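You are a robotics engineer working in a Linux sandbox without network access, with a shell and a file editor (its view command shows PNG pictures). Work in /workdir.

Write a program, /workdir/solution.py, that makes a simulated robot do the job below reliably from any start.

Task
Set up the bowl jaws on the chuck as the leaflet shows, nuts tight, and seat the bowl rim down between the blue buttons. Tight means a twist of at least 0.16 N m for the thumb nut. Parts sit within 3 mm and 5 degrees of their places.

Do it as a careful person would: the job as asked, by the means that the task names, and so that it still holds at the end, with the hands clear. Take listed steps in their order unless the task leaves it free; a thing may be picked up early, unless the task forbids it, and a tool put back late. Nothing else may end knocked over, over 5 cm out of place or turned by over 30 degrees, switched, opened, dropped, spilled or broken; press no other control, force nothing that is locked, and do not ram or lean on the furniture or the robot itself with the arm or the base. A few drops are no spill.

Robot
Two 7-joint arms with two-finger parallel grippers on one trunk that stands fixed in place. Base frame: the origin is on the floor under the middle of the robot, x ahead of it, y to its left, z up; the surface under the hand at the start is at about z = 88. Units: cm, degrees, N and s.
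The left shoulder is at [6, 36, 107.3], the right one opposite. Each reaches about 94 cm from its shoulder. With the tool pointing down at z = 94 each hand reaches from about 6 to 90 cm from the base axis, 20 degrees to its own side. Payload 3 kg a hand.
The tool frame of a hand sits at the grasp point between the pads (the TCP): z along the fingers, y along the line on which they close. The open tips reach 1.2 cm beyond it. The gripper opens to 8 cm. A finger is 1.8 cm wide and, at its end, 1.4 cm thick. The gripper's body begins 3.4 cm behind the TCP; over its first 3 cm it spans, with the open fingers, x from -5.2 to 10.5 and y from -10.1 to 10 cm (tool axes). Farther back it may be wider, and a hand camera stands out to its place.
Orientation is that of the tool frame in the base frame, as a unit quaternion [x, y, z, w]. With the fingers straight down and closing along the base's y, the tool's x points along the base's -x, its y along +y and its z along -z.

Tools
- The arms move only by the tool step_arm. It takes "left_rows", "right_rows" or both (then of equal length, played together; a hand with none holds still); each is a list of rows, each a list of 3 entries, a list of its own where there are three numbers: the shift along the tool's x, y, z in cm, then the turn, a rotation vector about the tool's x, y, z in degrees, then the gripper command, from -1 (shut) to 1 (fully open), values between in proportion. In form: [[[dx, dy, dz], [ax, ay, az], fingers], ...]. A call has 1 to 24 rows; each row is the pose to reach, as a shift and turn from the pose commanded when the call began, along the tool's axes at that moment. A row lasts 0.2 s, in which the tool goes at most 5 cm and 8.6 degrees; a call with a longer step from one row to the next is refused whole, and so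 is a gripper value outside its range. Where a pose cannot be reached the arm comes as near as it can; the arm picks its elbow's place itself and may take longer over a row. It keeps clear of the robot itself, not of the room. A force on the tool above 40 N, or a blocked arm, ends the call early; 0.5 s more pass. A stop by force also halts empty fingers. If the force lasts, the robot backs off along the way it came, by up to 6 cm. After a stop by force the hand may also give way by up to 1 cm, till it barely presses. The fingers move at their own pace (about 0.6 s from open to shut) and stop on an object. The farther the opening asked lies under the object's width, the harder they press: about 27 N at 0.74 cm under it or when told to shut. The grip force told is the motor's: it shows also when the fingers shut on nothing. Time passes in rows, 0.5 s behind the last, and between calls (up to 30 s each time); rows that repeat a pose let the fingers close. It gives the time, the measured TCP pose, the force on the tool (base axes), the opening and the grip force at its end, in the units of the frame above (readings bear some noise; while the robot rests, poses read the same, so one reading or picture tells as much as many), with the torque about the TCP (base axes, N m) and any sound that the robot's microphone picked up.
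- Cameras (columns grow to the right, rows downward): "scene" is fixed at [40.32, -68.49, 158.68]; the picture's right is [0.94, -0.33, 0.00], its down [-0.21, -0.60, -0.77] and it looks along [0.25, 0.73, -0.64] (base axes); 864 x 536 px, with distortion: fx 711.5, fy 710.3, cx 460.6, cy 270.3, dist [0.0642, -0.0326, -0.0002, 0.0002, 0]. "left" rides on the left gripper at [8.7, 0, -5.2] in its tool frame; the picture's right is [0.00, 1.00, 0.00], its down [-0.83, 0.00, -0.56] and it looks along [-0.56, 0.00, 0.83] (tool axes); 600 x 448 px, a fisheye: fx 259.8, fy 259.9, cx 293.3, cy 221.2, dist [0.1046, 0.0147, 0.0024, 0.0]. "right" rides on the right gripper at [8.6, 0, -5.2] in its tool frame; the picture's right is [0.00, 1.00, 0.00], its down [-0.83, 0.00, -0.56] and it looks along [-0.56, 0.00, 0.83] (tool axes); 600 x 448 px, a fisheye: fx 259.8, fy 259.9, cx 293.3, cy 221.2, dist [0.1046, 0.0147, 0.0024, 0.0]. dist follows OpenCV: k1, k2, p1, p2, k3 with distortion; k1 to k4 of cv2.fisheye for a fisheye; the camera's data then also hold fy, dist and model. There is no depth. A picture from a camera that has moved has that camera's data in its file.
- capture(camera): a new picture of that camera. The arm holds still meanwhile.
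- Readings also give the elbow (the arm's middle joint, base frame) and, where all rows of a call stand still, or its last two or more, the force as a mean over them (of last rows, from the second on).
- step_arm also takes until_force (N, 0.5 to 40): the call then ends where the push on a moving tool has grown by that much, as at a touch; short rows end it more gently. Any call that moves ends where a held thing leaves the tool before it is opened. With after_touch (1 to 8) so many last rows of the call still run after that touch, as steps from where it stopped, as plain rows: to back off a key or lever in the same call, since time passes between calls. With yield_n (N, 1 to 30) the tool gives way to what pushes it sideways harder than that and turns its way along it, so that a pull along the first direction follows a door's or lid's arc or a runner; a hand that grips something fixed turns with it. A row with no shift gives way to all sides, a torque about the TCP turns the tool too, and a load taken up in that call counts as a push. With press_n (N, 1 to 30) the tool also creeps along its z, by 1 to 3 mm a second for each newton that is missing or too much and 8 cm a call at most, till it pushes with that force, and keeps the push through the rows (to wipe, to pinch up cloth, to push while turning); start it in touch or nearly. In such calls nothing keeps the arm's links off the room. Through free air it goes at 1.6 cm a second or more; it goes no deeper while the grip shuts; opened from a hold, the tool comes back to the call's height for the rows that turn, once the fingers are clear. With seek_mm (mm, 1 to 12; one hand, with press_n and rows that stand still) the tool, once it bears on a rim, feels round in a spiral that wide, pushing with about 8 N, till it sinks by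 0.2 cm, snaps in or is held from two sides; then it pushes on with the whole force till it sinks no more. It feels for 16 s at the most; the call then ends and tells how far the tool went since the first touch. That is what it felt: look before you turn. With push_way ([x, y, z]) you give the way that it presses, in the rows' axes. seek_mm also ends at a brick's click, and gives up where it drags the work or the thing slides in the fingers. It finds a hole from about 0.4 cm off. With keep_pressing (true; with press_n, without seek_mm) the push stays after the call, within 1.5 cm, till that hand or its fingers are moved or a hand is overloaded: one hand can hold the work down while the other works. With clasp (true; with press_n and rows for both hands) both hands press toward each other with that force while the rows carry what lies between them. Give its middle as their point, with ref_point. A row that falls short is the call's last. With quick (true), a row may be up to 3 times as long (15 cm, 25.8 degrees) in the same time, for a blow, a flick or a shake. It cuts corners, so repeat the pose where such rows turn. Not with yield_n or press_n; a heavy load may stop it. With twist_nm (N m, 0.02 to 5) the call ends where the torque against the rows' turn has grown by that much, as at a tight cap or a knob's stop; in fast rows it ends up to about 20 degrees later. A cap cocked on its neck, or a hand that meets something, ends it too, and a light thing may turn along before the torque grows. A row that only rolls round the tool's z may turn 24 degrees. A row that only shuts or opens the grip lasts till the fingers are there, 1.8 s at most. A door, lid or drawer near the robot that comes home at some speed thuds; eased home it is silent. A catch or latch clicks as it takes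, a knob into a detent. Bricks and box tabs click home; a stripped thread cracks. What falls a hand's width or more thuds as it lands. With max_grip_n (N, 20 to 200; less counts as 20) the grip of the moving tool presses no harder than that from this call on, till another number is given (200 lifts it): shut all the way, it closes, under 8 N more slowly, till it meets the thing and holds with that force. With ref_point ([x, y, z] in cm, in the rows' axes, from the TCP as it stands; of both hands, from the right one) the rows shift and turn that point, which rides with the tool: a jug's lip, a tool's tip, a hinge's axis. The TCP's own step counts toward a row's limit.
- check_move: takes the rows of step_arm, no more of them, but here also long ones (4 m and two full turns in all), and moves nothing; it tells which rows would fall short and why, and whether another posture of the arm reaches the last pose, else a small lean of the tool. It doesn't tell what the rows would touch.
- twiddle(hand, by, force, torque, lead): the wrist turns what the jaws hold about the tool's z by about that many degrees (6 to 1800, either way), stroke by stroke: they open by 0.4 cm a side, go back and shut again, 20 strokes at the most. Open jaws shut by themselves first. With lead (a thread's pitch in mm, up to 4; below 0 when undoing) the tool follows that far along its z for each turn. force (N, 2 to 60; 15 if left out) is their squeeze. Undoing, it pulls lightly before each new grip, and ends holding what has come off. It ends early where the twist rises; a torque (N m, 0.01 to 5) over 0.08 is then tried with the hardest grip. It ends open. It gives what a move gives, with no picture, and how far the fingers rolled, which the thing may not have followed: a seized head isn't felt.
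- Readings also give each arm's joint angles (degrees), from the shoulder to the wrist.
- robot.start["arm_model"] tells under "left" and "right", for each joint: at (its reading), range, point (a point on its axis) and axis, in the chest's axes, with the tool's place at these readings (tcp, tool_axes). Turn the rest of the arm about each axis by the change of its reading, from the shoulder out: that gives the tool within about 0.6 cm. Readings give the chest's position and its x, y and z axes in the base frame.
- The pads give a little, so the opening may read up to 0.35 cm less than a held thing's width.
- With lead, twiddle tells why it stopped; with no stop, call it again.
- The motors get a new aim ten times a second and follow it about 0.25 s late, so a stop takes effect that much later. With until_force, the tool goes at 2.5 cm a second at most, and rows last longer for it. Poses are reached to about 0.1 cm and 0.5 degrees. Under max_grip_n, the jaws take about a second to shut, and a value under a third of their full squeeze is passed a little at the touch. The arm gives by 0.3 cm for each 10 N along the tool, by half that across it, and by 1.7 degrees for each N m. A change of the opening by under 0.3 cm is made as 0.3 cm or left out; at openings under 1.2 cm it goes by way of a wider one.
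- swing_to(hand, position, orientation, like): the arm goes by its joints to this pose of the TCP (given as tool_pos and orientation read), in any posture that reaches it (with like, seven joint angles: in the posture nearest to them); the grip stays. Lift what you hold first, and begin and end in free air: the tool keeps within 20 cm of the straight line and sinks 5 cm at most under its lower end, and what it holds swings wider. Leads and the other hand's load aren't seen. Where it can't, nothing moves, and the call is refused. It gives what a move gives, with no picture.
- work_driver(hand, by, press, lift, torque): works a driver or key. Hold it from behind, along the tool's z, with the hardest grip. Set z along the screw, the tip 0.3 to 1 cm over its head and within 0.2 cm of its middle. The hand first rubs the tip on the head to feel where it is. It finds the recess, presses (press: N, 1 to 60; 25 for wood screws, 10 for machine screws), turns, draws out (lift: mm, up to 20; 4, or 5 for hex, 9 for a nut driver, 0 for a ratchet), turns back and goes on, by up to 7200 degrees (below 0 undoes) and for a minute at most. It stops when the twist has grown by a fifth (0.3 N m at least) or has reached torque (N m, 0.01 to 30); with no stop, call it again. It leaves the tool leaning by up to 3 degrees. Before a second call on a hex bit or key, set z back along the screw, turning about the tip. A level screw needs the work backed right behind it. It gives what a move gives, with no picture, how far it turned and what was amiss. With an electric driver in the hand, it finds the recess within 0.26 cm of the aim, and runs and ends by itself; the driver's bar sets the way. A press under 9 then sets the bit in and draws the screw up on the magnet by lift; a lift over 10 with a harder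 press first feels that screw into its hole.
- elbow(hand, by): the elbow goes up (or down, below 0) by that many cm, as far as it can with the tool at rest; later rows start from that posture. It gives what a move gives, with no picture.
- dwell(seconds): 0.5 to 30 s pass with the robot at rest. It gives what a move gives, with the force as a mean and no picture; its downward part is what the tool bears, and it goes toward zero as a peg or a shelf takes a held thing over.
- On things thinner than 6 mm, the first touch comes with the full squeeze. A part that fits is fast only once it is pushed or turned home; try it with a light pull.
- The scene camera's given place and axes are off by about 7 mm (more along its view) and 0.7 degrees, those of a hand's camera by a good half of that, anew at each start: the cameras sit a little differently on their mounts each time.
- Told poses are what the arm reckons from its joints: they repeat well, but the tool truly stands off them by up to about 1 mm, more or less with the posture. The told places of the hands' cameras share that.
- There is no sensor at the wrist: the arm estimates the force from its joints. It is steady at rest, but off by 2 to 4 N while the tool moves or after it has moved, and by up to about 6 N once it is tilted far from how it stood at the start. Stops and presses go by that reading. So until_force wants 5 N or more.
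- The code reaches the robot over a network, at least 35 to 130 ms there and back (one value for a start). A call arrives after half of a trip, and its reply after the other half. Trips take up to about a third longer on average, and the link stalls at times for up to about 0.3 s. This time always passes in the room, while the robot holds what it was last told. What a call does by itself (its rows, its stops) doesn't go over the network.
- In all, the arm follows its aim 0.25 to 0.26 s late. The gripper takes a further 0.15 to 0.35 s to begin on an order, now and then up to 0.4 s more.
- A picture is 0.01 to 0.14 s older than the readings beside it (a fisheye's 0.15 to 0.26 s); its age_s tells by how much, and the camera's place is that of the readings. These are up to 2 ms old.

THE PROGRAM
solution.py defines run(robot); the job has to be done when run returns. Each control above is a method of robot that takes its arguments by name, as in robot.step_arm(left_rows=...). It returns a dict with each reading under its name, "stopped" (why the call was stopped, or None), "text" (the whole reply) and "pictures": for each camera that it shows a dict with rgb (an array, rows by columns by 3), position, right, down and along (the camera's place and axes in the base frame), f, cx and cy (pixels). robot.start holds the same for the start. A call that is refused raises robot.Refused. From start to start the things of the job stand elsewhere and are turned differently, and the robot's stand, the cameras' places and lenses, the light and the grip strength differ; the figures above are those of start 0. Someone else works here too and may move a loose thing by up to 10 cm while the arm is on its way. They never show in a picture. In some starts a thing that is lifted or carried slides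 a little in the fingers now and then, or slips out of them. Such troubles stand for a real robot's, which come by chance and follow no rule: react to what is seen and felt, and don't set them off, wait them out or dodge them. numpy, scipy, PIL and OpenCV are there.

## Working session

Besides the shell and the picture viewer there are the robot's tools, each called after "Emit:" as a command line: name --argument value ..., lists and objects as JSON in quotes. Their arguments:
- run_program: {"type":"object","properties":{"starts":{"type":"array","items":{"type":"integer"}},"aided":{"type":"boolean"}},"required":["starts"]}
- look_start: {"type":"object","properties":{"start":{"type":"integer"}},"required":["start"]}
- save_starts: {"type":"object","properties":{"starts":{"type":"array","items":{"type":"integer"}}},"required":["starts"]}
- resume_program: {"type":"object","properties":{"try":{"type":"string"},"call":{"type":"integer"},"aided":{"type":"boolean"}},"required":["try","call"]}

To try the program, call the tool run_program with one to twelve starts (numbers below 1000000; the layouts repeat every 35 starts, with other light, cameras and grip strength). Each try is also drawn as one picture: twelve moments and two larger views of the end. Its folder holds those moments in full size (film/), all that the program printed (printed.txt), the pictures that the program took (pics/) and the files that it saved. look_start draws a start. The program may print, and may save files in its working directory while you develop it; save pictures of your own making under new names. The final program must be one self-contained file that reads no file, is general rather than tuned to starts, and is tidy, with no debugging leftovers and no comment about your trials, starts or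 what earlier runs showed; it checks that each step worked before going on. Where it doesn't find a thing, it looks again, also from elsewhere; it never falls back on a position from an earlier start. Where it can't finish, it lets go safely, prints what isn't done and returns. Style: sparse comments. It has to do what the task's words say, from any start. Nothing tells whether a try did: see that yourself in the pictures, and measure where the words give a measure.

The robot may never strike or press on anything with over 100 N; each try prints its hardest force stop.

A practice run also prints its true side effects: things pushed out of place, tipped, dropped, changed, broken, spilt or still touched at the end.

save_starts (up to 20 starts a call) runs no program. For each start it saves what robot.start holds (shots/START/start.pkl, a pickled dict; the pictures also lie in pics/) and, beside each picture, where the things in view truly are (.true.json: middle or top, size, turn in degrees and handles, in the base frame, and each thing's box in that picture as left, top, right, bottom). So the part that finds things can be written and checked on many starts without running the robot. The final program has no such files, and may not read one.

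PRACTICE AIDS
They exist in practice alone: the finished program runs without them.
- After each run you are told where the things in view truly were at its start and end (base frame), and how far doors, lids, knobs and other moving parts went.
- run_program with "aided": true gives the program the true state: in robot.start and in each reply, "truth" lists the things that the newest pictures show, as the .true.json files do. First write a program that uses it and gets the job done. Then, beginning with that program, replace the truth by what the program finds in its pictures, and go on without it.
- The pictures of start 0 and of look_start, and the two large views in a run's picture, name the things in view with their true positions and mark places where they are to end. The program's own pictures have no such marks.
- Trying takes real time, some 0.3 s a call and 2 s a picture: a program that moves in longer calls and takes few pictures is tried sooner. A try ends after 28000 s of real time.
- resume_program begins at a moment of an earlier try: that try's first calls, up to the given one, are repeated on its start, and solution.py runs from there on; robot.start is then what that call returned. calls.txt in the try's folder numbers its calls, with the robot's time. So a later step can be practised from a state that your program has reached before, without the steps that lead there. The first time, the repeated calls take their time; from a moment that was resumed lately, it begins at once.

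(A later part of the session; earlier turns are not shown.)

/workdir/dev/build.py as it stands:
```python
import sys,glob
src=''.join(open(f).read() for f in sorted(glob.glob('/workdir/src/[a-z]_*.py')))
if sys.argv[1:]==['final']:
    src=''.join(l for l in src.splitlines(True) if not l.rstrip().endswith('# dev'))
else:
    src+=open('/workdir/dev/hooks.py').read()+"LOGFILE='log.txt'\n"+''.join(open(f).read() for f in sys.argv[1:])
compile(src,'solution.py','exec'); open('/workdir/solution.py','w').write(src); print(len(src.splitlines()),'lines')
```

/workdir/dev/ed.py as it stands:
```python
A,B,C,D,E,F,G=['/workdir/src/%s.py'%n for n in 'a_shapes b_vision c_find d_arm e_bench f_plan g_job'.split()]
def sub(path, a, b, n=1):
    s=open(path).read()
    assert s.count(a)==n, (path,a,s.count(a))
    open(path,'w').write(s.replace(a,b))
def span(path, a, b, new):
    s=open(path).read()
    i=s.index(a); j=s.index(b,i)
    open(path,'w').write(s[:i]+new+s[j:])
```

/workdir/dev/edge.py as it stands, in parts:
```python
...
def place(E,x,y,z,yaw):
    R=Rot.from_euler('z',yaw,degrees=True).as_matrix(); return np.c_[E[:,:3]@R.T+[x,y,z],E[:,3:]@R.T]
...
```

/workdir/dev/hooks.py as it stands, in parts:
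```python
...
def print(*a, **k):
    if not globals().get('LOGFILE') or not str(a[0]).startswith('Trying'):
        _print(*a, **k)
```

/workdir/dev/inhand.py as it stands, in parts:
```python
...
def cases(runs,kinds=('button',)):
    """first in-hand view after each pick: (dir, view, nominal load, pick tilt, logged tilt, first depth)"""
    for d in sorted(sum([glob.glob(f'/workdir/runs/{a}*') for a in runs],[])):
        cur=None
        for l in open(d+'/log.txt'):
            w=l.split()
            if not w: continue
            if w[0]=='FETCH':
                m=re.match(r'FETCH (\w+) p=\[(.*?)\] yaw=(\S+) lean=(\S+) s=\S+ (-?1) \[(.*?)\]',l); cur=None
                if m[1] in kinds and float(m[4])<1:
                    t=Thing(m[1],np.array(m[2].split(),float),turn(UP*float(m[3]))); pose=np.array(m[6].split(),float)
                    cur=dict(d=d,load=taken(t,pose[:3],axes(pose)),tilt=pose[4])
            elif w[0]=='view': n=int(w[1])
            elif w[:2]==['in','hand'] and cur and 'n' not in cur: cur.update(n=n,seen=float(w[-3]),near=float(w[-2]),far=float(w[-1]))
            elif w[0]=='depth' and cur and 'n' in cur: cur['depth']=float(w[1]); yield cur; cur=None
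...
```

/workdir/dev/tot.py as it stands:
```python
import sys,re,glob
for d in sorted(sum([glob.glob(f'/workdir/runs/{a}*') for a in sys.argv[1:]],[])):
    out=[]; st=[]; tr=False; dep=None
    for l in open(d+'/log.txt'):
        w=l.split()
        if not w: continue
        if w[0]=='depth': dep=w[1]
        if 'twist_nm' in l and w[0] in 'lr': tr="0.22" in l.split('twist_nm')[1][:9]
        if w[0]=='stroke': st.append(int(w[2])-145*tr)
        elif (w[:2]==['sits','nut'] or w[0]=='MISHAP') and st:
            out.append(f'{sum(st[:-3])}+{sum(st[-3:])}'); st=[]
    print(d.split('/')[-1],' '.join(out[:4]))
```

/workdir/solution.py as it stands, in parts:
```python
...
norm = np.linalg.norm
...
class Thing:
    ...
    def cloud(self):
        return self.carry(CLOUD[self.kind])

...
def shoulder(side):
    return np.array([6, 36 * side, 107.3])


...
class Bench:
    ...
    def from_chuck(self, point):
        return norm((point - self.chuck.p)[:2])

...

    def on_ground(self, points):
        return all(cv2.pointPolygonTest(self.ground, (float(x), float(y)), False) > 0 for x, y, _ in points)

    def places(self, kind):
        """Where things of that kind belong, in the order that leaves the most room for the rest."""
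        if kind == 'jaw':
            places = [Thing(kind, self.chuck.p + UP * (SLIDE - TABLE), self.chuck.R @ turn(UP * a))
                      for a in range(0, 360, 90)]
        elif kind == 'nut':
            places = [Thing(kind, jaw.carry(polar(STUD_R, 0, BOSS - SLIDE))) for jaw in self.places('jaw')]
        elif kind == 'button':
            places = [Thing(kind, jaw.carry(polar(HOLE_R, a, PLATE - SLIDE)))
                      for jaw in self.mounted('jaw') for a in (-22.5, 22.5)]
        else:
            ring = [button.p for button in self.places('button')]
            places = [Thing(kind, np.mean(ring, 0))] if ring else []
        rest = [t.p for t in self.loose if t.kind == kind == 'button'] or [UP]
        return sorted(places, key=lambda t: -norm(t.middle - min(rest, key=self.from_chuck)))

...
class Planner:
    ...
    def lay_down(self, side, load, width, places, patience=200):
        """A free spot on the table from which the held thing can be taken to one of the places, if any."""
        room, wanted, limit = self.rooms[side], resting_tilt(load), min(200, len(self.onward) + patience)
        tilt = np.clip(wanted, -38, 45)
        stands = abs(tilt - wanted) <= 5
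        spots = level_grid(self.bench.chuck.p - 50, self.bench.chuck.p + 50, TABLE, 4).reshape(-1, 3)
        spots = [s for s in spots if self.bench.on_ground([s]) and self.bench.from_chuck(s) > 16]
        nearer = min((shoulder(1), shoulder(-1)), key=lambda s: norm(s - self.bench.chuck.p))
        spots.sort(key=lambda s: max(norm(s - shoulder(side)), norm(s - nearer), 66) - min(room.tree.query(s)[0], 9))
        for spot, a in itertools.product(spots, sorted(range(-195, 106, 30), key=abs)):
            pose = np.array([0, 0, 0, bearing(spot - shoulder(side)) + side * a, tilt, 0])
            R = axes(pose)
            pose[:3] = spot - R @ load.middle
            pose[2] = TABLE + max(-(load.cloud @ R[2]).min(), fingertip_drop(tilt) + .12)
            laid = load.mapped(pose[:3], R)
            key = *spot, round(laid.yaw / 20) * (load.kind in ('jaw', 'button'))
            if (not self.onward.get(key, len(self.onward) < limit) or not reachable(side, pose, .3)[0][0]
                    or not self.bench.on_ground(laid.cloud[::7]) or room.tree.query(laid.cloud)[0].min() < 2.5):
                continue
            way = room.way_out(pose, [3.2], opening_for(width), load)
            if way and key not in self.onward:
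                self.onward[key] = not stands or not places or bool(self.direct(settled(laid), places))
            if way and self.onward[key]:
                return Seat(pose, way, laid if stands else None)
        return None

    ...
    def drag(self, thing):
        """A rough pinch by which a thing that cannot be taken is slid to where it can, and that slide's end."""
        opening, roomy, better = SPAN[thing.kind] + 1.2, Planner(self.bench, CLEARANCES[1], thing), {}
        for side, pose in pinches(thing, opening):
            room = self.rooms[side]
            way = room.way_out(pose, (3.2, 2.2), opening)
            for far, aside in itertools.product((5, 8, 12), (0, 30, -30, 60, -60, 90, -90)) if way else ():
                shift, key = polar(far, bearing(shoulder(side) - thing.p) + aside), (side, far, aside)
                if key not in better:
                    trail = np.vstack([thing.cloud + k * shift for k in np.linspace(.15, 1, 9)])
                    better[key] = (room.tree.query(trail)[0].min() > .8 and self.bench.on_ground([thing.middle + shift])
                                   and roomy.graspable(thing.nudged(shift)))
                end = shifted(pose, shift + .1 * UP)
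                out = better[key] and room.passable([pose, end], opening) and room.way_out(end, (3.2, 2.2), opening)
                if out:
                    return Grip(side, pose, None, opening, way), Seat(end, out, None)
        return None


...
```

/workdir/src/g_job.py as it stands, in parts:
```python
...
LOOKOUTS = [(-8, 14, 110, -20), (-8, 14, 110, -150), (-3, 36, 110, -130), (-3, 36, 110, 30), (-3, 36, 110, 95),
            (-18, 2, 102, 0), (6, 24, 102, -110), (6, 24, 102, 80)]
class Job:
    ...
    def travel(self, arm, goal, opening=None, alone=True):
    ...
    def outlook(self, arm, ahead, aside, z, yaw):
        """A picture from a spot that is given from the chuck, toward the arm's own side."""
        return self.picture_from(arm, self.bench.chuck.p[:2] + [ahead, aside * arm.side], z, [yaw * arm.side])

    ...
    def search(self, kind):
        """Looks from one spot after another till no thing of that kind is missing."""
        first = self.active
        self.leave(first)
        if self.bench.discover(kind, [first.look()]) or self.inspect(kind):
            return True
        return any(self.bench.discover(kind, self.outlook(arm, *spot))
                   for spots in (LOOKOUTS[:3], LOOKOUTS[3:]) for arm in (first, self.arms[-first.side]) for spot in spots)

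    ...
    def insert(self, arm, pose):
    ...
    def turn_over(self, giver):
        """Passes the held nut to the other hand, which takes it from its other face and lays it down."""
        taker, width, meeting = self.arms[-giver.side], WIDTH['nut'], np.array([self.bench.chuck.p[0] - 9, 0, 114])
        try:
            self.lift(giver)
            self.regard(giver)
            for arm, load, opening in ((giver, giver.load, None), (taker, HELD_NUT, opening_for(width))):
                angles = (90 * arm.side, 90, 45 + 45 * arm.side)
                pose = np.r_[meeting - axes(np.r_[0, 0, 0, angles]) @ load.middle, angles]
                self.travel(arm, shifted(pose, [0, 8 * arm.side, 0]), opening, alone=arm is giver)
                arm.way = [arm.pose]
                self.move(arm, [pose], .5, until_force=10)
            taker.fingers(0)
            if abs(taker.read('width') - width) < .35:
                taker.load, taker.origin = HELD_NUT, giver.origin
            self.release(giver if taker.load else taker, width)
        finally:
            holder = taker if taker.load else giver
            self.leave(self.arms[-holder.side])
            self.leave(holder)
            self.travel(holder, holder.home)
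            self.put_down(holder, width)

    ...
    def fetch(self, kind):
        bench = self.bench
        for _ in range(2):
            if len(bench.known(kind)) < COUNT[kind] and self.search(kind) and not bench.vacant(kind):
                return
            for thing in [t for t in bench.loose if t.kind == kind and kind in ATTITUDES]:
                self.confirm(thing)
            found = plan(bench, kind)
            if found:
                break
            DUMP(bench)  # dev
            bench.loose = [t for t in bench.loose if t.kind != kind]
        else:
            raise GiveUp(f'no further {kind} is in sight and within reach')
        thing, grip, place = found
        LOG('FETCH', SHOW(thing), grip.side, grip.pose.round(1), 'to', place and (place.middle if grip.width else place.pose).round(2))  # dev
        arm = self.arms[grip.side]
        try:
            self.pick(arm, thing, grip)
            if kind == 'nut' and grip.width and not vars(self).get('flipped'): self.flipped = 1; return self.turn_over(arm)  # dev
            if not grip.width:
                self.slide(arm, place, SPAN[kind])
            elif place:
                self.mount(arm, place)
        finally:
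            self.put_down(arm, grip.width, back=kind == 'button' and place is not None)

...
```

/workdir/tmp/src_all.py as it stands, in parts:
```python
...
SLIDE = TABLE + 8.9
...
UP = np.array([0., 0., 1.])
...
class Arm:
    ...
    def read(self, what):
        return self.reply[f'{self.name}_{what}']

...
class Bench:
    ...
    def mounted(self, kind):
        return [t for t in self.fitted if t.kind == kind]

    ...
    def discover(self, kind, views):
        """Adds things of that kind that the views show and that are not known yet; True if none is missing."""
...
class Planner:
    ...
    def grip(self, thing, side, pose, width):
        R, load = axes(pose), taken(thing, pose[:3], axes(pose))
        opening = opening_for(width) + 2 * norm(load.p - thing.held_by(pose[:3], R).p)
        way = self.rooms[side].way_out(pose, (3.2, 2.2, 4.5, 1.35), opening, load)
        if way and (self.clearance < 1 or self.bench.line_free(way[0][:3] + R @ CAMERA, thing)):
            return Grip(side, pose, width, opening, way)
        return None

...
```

Emit:
run_program --starts '[99,100]'

```text
start 99: the program ran to its end; ended at 1468 s after 697 calls; force stops 0; side effects: none; picture: runs/028_start99/film.png
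truly, at the start (base frame, cm): flat jaw middle [62.0, 39.9, 89.0], turned -91.0 degrees; flat jaw middle [61.2, 24.5, 89.0], turned -99.0 degrees; flat jaw middle [80.4, 40.4, 89.0], turned -79.0 degrees; flat jaw middle [85.5, 25.2, 89.0], turned -81.0 degrees; jaw button middle [60.4, -5.9, 90.0], turned 173.0 degrees; jaw button middle [59.8, -10.7, 90.0], turned 173.0 degrees; jaw button middle [59.2, -15.4, 90.0], turned 173.0 degrees; jaw button middle [58.6, -20.2, 90.0], turned 173.0 degrees; jaw button middle [65.2, -6.5, 90.0], turned 173.0 degrees; jaw button middle [64.6, -11.3, 90.0], turned 173.0 degrees; jaw button middle [64.0, -16.1, 90.0], turned 173.0 degrees; jaw button middle [63.4, -20.8, 90.0], turned 173.0 degrees; upturned cherry bowl middle [77.1, -16.6, 91.6], turned -178.0 degrees; thumb nut middle [61.7, -30.9, 88.6], turned 43.0 degrees; thumb nut middle [73.7, -29.0, 88.6], turned 158.0 degrees; thumb nut middle [91.8, -30.7, 88.6], turned 74.0 degrees
truly, at the end (base frame, cm): flat jaw middle [70.6, 11.3, 97.9], turned 89.0 degrees; flat jaw middle [76.9, 5.1, 97.9], turned 0.0 degrees; flat jaw middle [70.6, -1.3, 97.9], turned -89.0 degrees; flat jaw middle [64.3, 5.1, 97.9], turned 180.0 degrees; jaw button middle [62.6, 1.8, 98.2], turned -89.0 degrees; jaw button middle [62.7, 8.3, 98.2], turned 176.0 degrees; jaw button middle [67.3, 13.0, 98.2], turned -163.0 degrees; jaw button middle [67.3, -3.0, 98.2], turned -159.0 degrees; jaw button middle [74.0, -2.9, 98.2], turned -171.0 degrees; jaw button middle [78.6, 1.8, 98.2], turned 127.0 degrees; jaw button middle [78.5, 8.4, 98.2], turned -179.0 degrees; upturned cherry bowl middle [70.6, 5.0, 101.3], turned 169.0 degrees
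Jaws, nuts, buttons and bowl are in place.

start 100: the program ran to its end; ended at 1413 s after 691 calls; force stops 0; side effects: none; picture: runs/028_start100/film.png
truly, at the start (base frame, cm): flat jaw middle [63.5, 51.6, 89.0], turned -84.0 degrees; flat jaw middle [62.7, 32.7, 89.0], turned -180.0 degrees; flat jaw middle [84.7, 49.6, 89.0], turned -88.0 degrees; flat jaw middle [82.4, 35.7, 89.0], turned -87.0 degrees; jaw button middle [54.6, 2.9, 90.0], turned -169.0 degrees; jaw button middle [55.6, -1.8, 90.0], turned -169.0 degrees; jaw button middle [56.5, -6.5, 90.0], turned -169.0 degrees; jaw button middle [57.5, -11.3, 90.0], turned -169.0 degrees; jaw button middle [59.3, 3.8, 90.0], turned -169.0 degrees; jaw button middle [60.3, -0.9, 90.0], turned -169.0 degrees; jaw button middle [61.2, -5.6, 90.0], turned -169.0 degrees; jaw button middle [62.2, -10.3, 90.0], turned -169.0 degrees; upturned cherry bowl middle [77.5, -2.5, 91.6], turned 171.0 degrees; thumb nut middle [68.1, -21.0, 88.6], turned -154.0 degrees; thumb nut middle [75.6, -17.6, 88.6], turned -144.0 degrees; thumb nut middle [76.6, -24.7, 88.6], turned 48.0 degrees
truly, at the end (base frame, cm): flat jaw middle [76.9, 14.9, 97.9], turned 0.0 degrees; flat jaw middle [70.6, 21.3, 97.9], turned 90.0 degrees; flat jaw middle [64.3, 15.0, 97.9], turned 180.0 degrees; flat jaw middle [70.6, 8.7, 97.9], turned -90.0 degrees; jaw button middle [73.8, 7.0, 98.2], turned 152.0 degrees; jaw button middle [62.6, 18.3, 98.2], turned -122.0 degrees; jaw button middle [78.5, 11.7, 98.2], turned -143.0 degrees; jaw button middle [78.6, 18.3, 98.2], turned -122.0 degrees; jaw button middle [67.2, 7.0, 98.2], turned -60.0 degrees; jaw button middle [62.6, 11.8, 98.2], turned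 152.0 degrees; jaw button middle [67.3, 22.9, 98.2], turned -128.0 degrees; upturned cherry bowl middle [70.5, 14.9, 101.3], turned 159.0 degrees
Jaws, nuts, buttons and bowl are in place.
```

```bash
cd /workdir && python dev/sum.py 028 | cut -c1-600; python dev/tot.py 028; grep -E "^FETCH nut|MISHAP|depth" runs/028_start99/log.txt | sed -E "s/  +/ /g; s/p=//; s/ s=[0-9.]+//" | cut -c1-110 | sed -n '5,14p'
```

```text
028_start100 nu:hand(-0.01,0.38,-3.7;0.78,0.78) [a nut came off at a light pull and was] n9 n8 n9 nu> n9 bu:hand(-0.0,0.37,-0.0;0.96,0.96)
028_start99 nu:hand(-0.01,0.39,-2.4;0.8,0.8) [a nut came off at a light pull and was] n9 n8 n8 nu> n8
028_start100 0+290 2030+195 1740+367 2030+184
028_start99 0+290 2030+258 1740+338 1740+512
FETCH nut [ 61.66 -30.88 88. ] yaw=0.0 lean=0.0 -1 [ 61.7 -30.9 89.4 30. 0. 0. ] to [74.8 5.05 99.5 ]
FETCH nut [56.55 18.9 88. ] yaw=-33.7 lean=0.0 1 [ 56.6 18.9 89.4 -40. 0. 0. ] to [74.8 5.05 99.5 ]
 depth -0.45
MISHAP a nut came off at a light pull and was turned over
FETCH nut [ 73.61 -28.98 88. ] yaw=0.0 lean=0.0 -1 [ 73.6 -29. 89.4 30. 0. 0. ] to [74.8 5.05 99.5 ]
 depth -0.05
FETCH nut [ 80.59 -34.73 88. ] yaw=0.0 lean=0.0 -1 [ 80.6 -34.7 89.4 20. 0. 0. ] to [70.5 9.35 99.5 ]
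 depth -0.0
FETCH nut [56.23 19.13 88. ] yaw=-27.2 lean=0.0 1 [ 56.2 19.1 89.4 -70. 0. 0. ] to [70.5 0.75 99.5 ]
 depth 0.06
```

```bash
cd /workdir && grep -il "crack" runs/02*/log.txt; python - <<'EOF'
import sys; sys.path.insert(0,'dev')
from ed import *
sub(G,"            if kind == 'nut' and grip.width and not vars(self).get('flipped'): self.flipped = 1; return self.turn_over(arm)  # dev\n","")
sub(G,"            self.travel(holder, holder.home)\n","")
import glob,re
for d in sorted(glob.glob('runs/02[3-8]*')):
    L=open(d+'/log.txt').read().split('\n'); t0=None
    for i,l in enumerate(L):
        w=l.split()
        if w and w[0]=='FETCH': f=i; kind=w[1]
        if 'MISHAP' in l and 'slipped' in l:
            M=[x for x in L[f:i] if re.match(r'    [lr] ',x)]
            g=next(k for k,x in enumerate(M) if re.match(r'    [lr] \S+ 1 ',x))
            m=M[-1]; P=re.search(r'\[(.*?)\]',m)[1].split(); E=re.search(r'err \[(.*?)\]',m)[1].split()
            nxt=next((x for x in L[i:i+60] if 'found' in x),'')
            print(d[5:],kind,'moves after grip',len(M)-1-g,'dt',round(float(m.split()[1])-float(M[g].split()[1]),1),'at',[round(float(a)+float(b)) for a,b in zip(P,E)],'->',re.sub(r' +',' ',nxt)[7:45])
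EOF
```

```text
024_start43 nut moves after grip 2 dt 4.2 at [72, -23, 102] -> nut p=[ 70.78 -36.26 89.08] yaw=-25.1 
024_start56 bowl moves after grip 1 dt 1.5 at [77, -29, 99] -> bowl p=[ 76.46 -28.53 88. ] yaw=0.0 le
024_start56 bowl moves after grip 1 dt 1.5 at [76, -29, 99] -> bowl p=[ 76.22 -28.44 88. ] yaw=0.0 le
024_start66 nut moves after grip 2 dt 3.9 at [69, -31, 97] -> nut p=[ 68.34 -41.1 88. ] yaw=0.0 lean
026_start82 nut moves after grip 7 dt 19.7 at [81, -27, 95] -> nut p=[ 81.44 -27.19 88. ] yaw=0.0 lea
026_start84 bowl moves after grip 2 dt 5.0 at [74, -20, 107] -> bowl p=[ 74.94 -18.1 88. ] yaw=0.0 lea
026_start87 nut moves after grip 2 dt 4.7 at [57, 19, 104] -> nut p=[67.95 29.53 89.08] yaw=93.9 lea
027_start100 jaw moves after grip 2 dt 4.5 at [81, 51, 101] -> jaw p=[81.52 57.12 88. ] yaw=-87.4 lea
027_start98 jaw moves after grip 1 dt 1.6 at [64, 36, 93] -> jaw p=[64.23 41.01 88. ] yaw=-88.7 lea
027_start98 nut moves after grip 4 dt 11.7 at [75, 0, 104] -> nut p=[73.61 -4.52 97.7 ] yaw=0.0 lean
027_start98 nut moves after grip 2 dt 4.6 at [57, 14, 104] -> nut p=[53.78 4.18 88. ] yaw=0.0 lean=0
027_start98 nut moves after grip 2 dt 4.7 at [57, 14, 104] -> 
```

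```bash
cd /workdir && python - <<'EOF'
import sys; sys.path.insert(0,'dev')
from ed import *
span(E,"    def on_ground(","    def places(",'''    def inland(self, *points):
        """How far the outermost of the points lies within that stretch of table."""
        return min(cv2.pointPolygonTest(self.ground, (float(x), float(y)), True) for x, y, _ in points)

''')
sub(F,"if self.bench.on_ground([s]) and self.bench.from_chuck(s) > 16]","if self.bench.inland(s) > 0 and self.bench.from_chuck(s) > 16]")
sub(F,"        spots.sort(key=lambda s: max(norm(s - shoulder(side)), norm(s - nearer), 66) - min(room.tree.query(s)[0], 9))\n",
"        spots.sort(key=lambda s: max(norm(s - shoulder(side)), norm(s - nearer), 66)\n                   - min(room.tree.query(s)[0], 9) - 1.2 * min(self.bench.inland(s), 7))\n")
sub(F,"not self.bench.on_ground(laid.cloud[::7]) or","self.bench.inland(*laid.cloud[::7]) < 0 or")
sub(F,"self.bench.on_ground([thing.middle + shift])","self.bench.inland(thing.middle + shift) > 0")
EOF
python dev/build.py final; python -m pyflakes solution.py 2>&1 | head; awk 'length>120{print FILENAME": "FNR": "length}' solution.py; python - <<'EOF'
import ast,re,collections
s=open('/workdir/solution.py').read(); T=ast.parse(s)
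names=[n.name for n in ast.walk(T) if isinstance(n,(ast.FunctionDef,ast.ClassDef))]+[t.id for n in T.body if isinstance(n,ast.Assign) for x in n.targets for t in ast.walk(x) if isinstance(t,ast.Name)]
print('unused',[n for n in set(names) if len(re.findall(r'\b'+n+r'\b',s))<2])
print([l.strip() for l in s.split('\n') if '#' in l])
EOF
cat dev/all.sh
```

```text
1458 lines
python3.13: No module named pyflakes
solution.py: 711: 123
solution.py: 783: 121
solution.py: 1155: 122
unused ['STUD_TIP']
['# Shapes. An edge sample is a point, its tangent and the direction from which it can be seen.', '# Vision', '# Arms', '# The bench: what is where', '# Planning: where a hand fits', '# The job', "# The fit's freedom (shift, tip, spin) and the limits (aside, above, lean) for a thing in its place.", '# Moving', '# Looking', "swing = 0 if held.kind == 'button' else 14  # a button's outline does not show its tilt", '# Handling', '# The steps']
cd /workdir; rm -f tmp/fail*
(python dev/layouts.py $(seq $((0+${1:-0})) 2 $((34+${1:-0}))) > tmp/l0.txt 2>&1 &  python dev/layouts.py $(seq $((1+${1:-0})) 2 $((34+${1:-0}))) > tmp/l1.txt 2>&1; wait); sort -n tmp/l0.txt tmp/l1.txt | cut -c1-200 > tmp/l.txt
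```

```bash
cd /workdir && sed -n '711p;783p;1155p' solution.py; grep -n STUD_TIP src/*.py dev/*.py | cut -c1-80; grep -n "on_ground" src/*.py dev/*.py | cut -c1-80
```

```text
        return [place for place in self.places(kind) if all(norm(place.middle - t.middle) > 2 for t in self.mounted(kind))]
        moves = [0 * UP, 3 * homeward, 9 * homeward, 4 * outward, 8 * outward, -5 * R[:, 2], 6 * backward, 11 * backward]
                   for spots in (LOOKOUTS[:3], LOOKOUTS[3:]) for arm in (first, self.arms[-first.side]) for spot in spots)
src/a_shapes.py:22:STUD_TIP = SLIDE + 3.5
```

```bash
cd /workdir && python - <<'EOF'
import sys; sys.path.insert(0,'dev')
from ed import *
sub(A,"STUD_TIP = SLIDE + 3.5\n","")
sub(E,"        return [place for place in self.places(kind) if all(norm(place.middle - t.middle) > 2 for t in self.mounted(kind))]","        return [place for place in self.places(kind)\n                if all(norm(place.middle - t.middle) > 2 for t in self.mounted(kind))]")
sub(F,"        moves = [0 * UP, 3 * homeward, 9 * homeward, 4 * outward, 8 * outward, -5 * R[:, 2], 6 * backward, 11 * backward]","        moves = [0 * UP, 3 * homeward, 9 * homeward, 4 * outward, 8 * outward,\n                 -5 * R[:, 2], 6 * backward, 11 * backward]")
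sub(G,"""        return any(self.bench.discover(kind, self.outlook(arm, *spot))
                   for spots in (LOOKOUTS[:3], LOOKOUTS[3:]) for arm in (first, self.arms[-first.side]) for spot in spots)""","""        return any(self.bench.discover(kind, self.outlook(arm, *spot)) for spots in (LOOKOUTS[:3], LOOKOUTS[3:])
                   for arm in (first, self.arms[-first.side]) for spot in spots)""")
EOF
python dev/build.py; (timeout 560 sh dev/all.sh 70); grep -E "FAIL|!|TOPPLE|Trace|Error" tmp/l0.txt tmp/l1.txt | cut -c1-170; cat tmp/l0.txt tmp/l1.txt | wc -l
```

```text
1507 lines
tmp/l1.txt:79 | L0 L0 L0 L15 | R0/-5 R0/-2 R0 R40>!C L0 | L8/-82 L0 L0 L-8 L0 R0 R-8 L28 | R8 6s
35
```

```bash
cd /workdir && python dev/build.py final && grep -cE "LOG|SHOW|DUMP|KEEP|# dev" solution.py; md5sum solution.py
```

```text
1459 lines
0
4171a586ff33b3d889ce4011abb11216  solution.py
```

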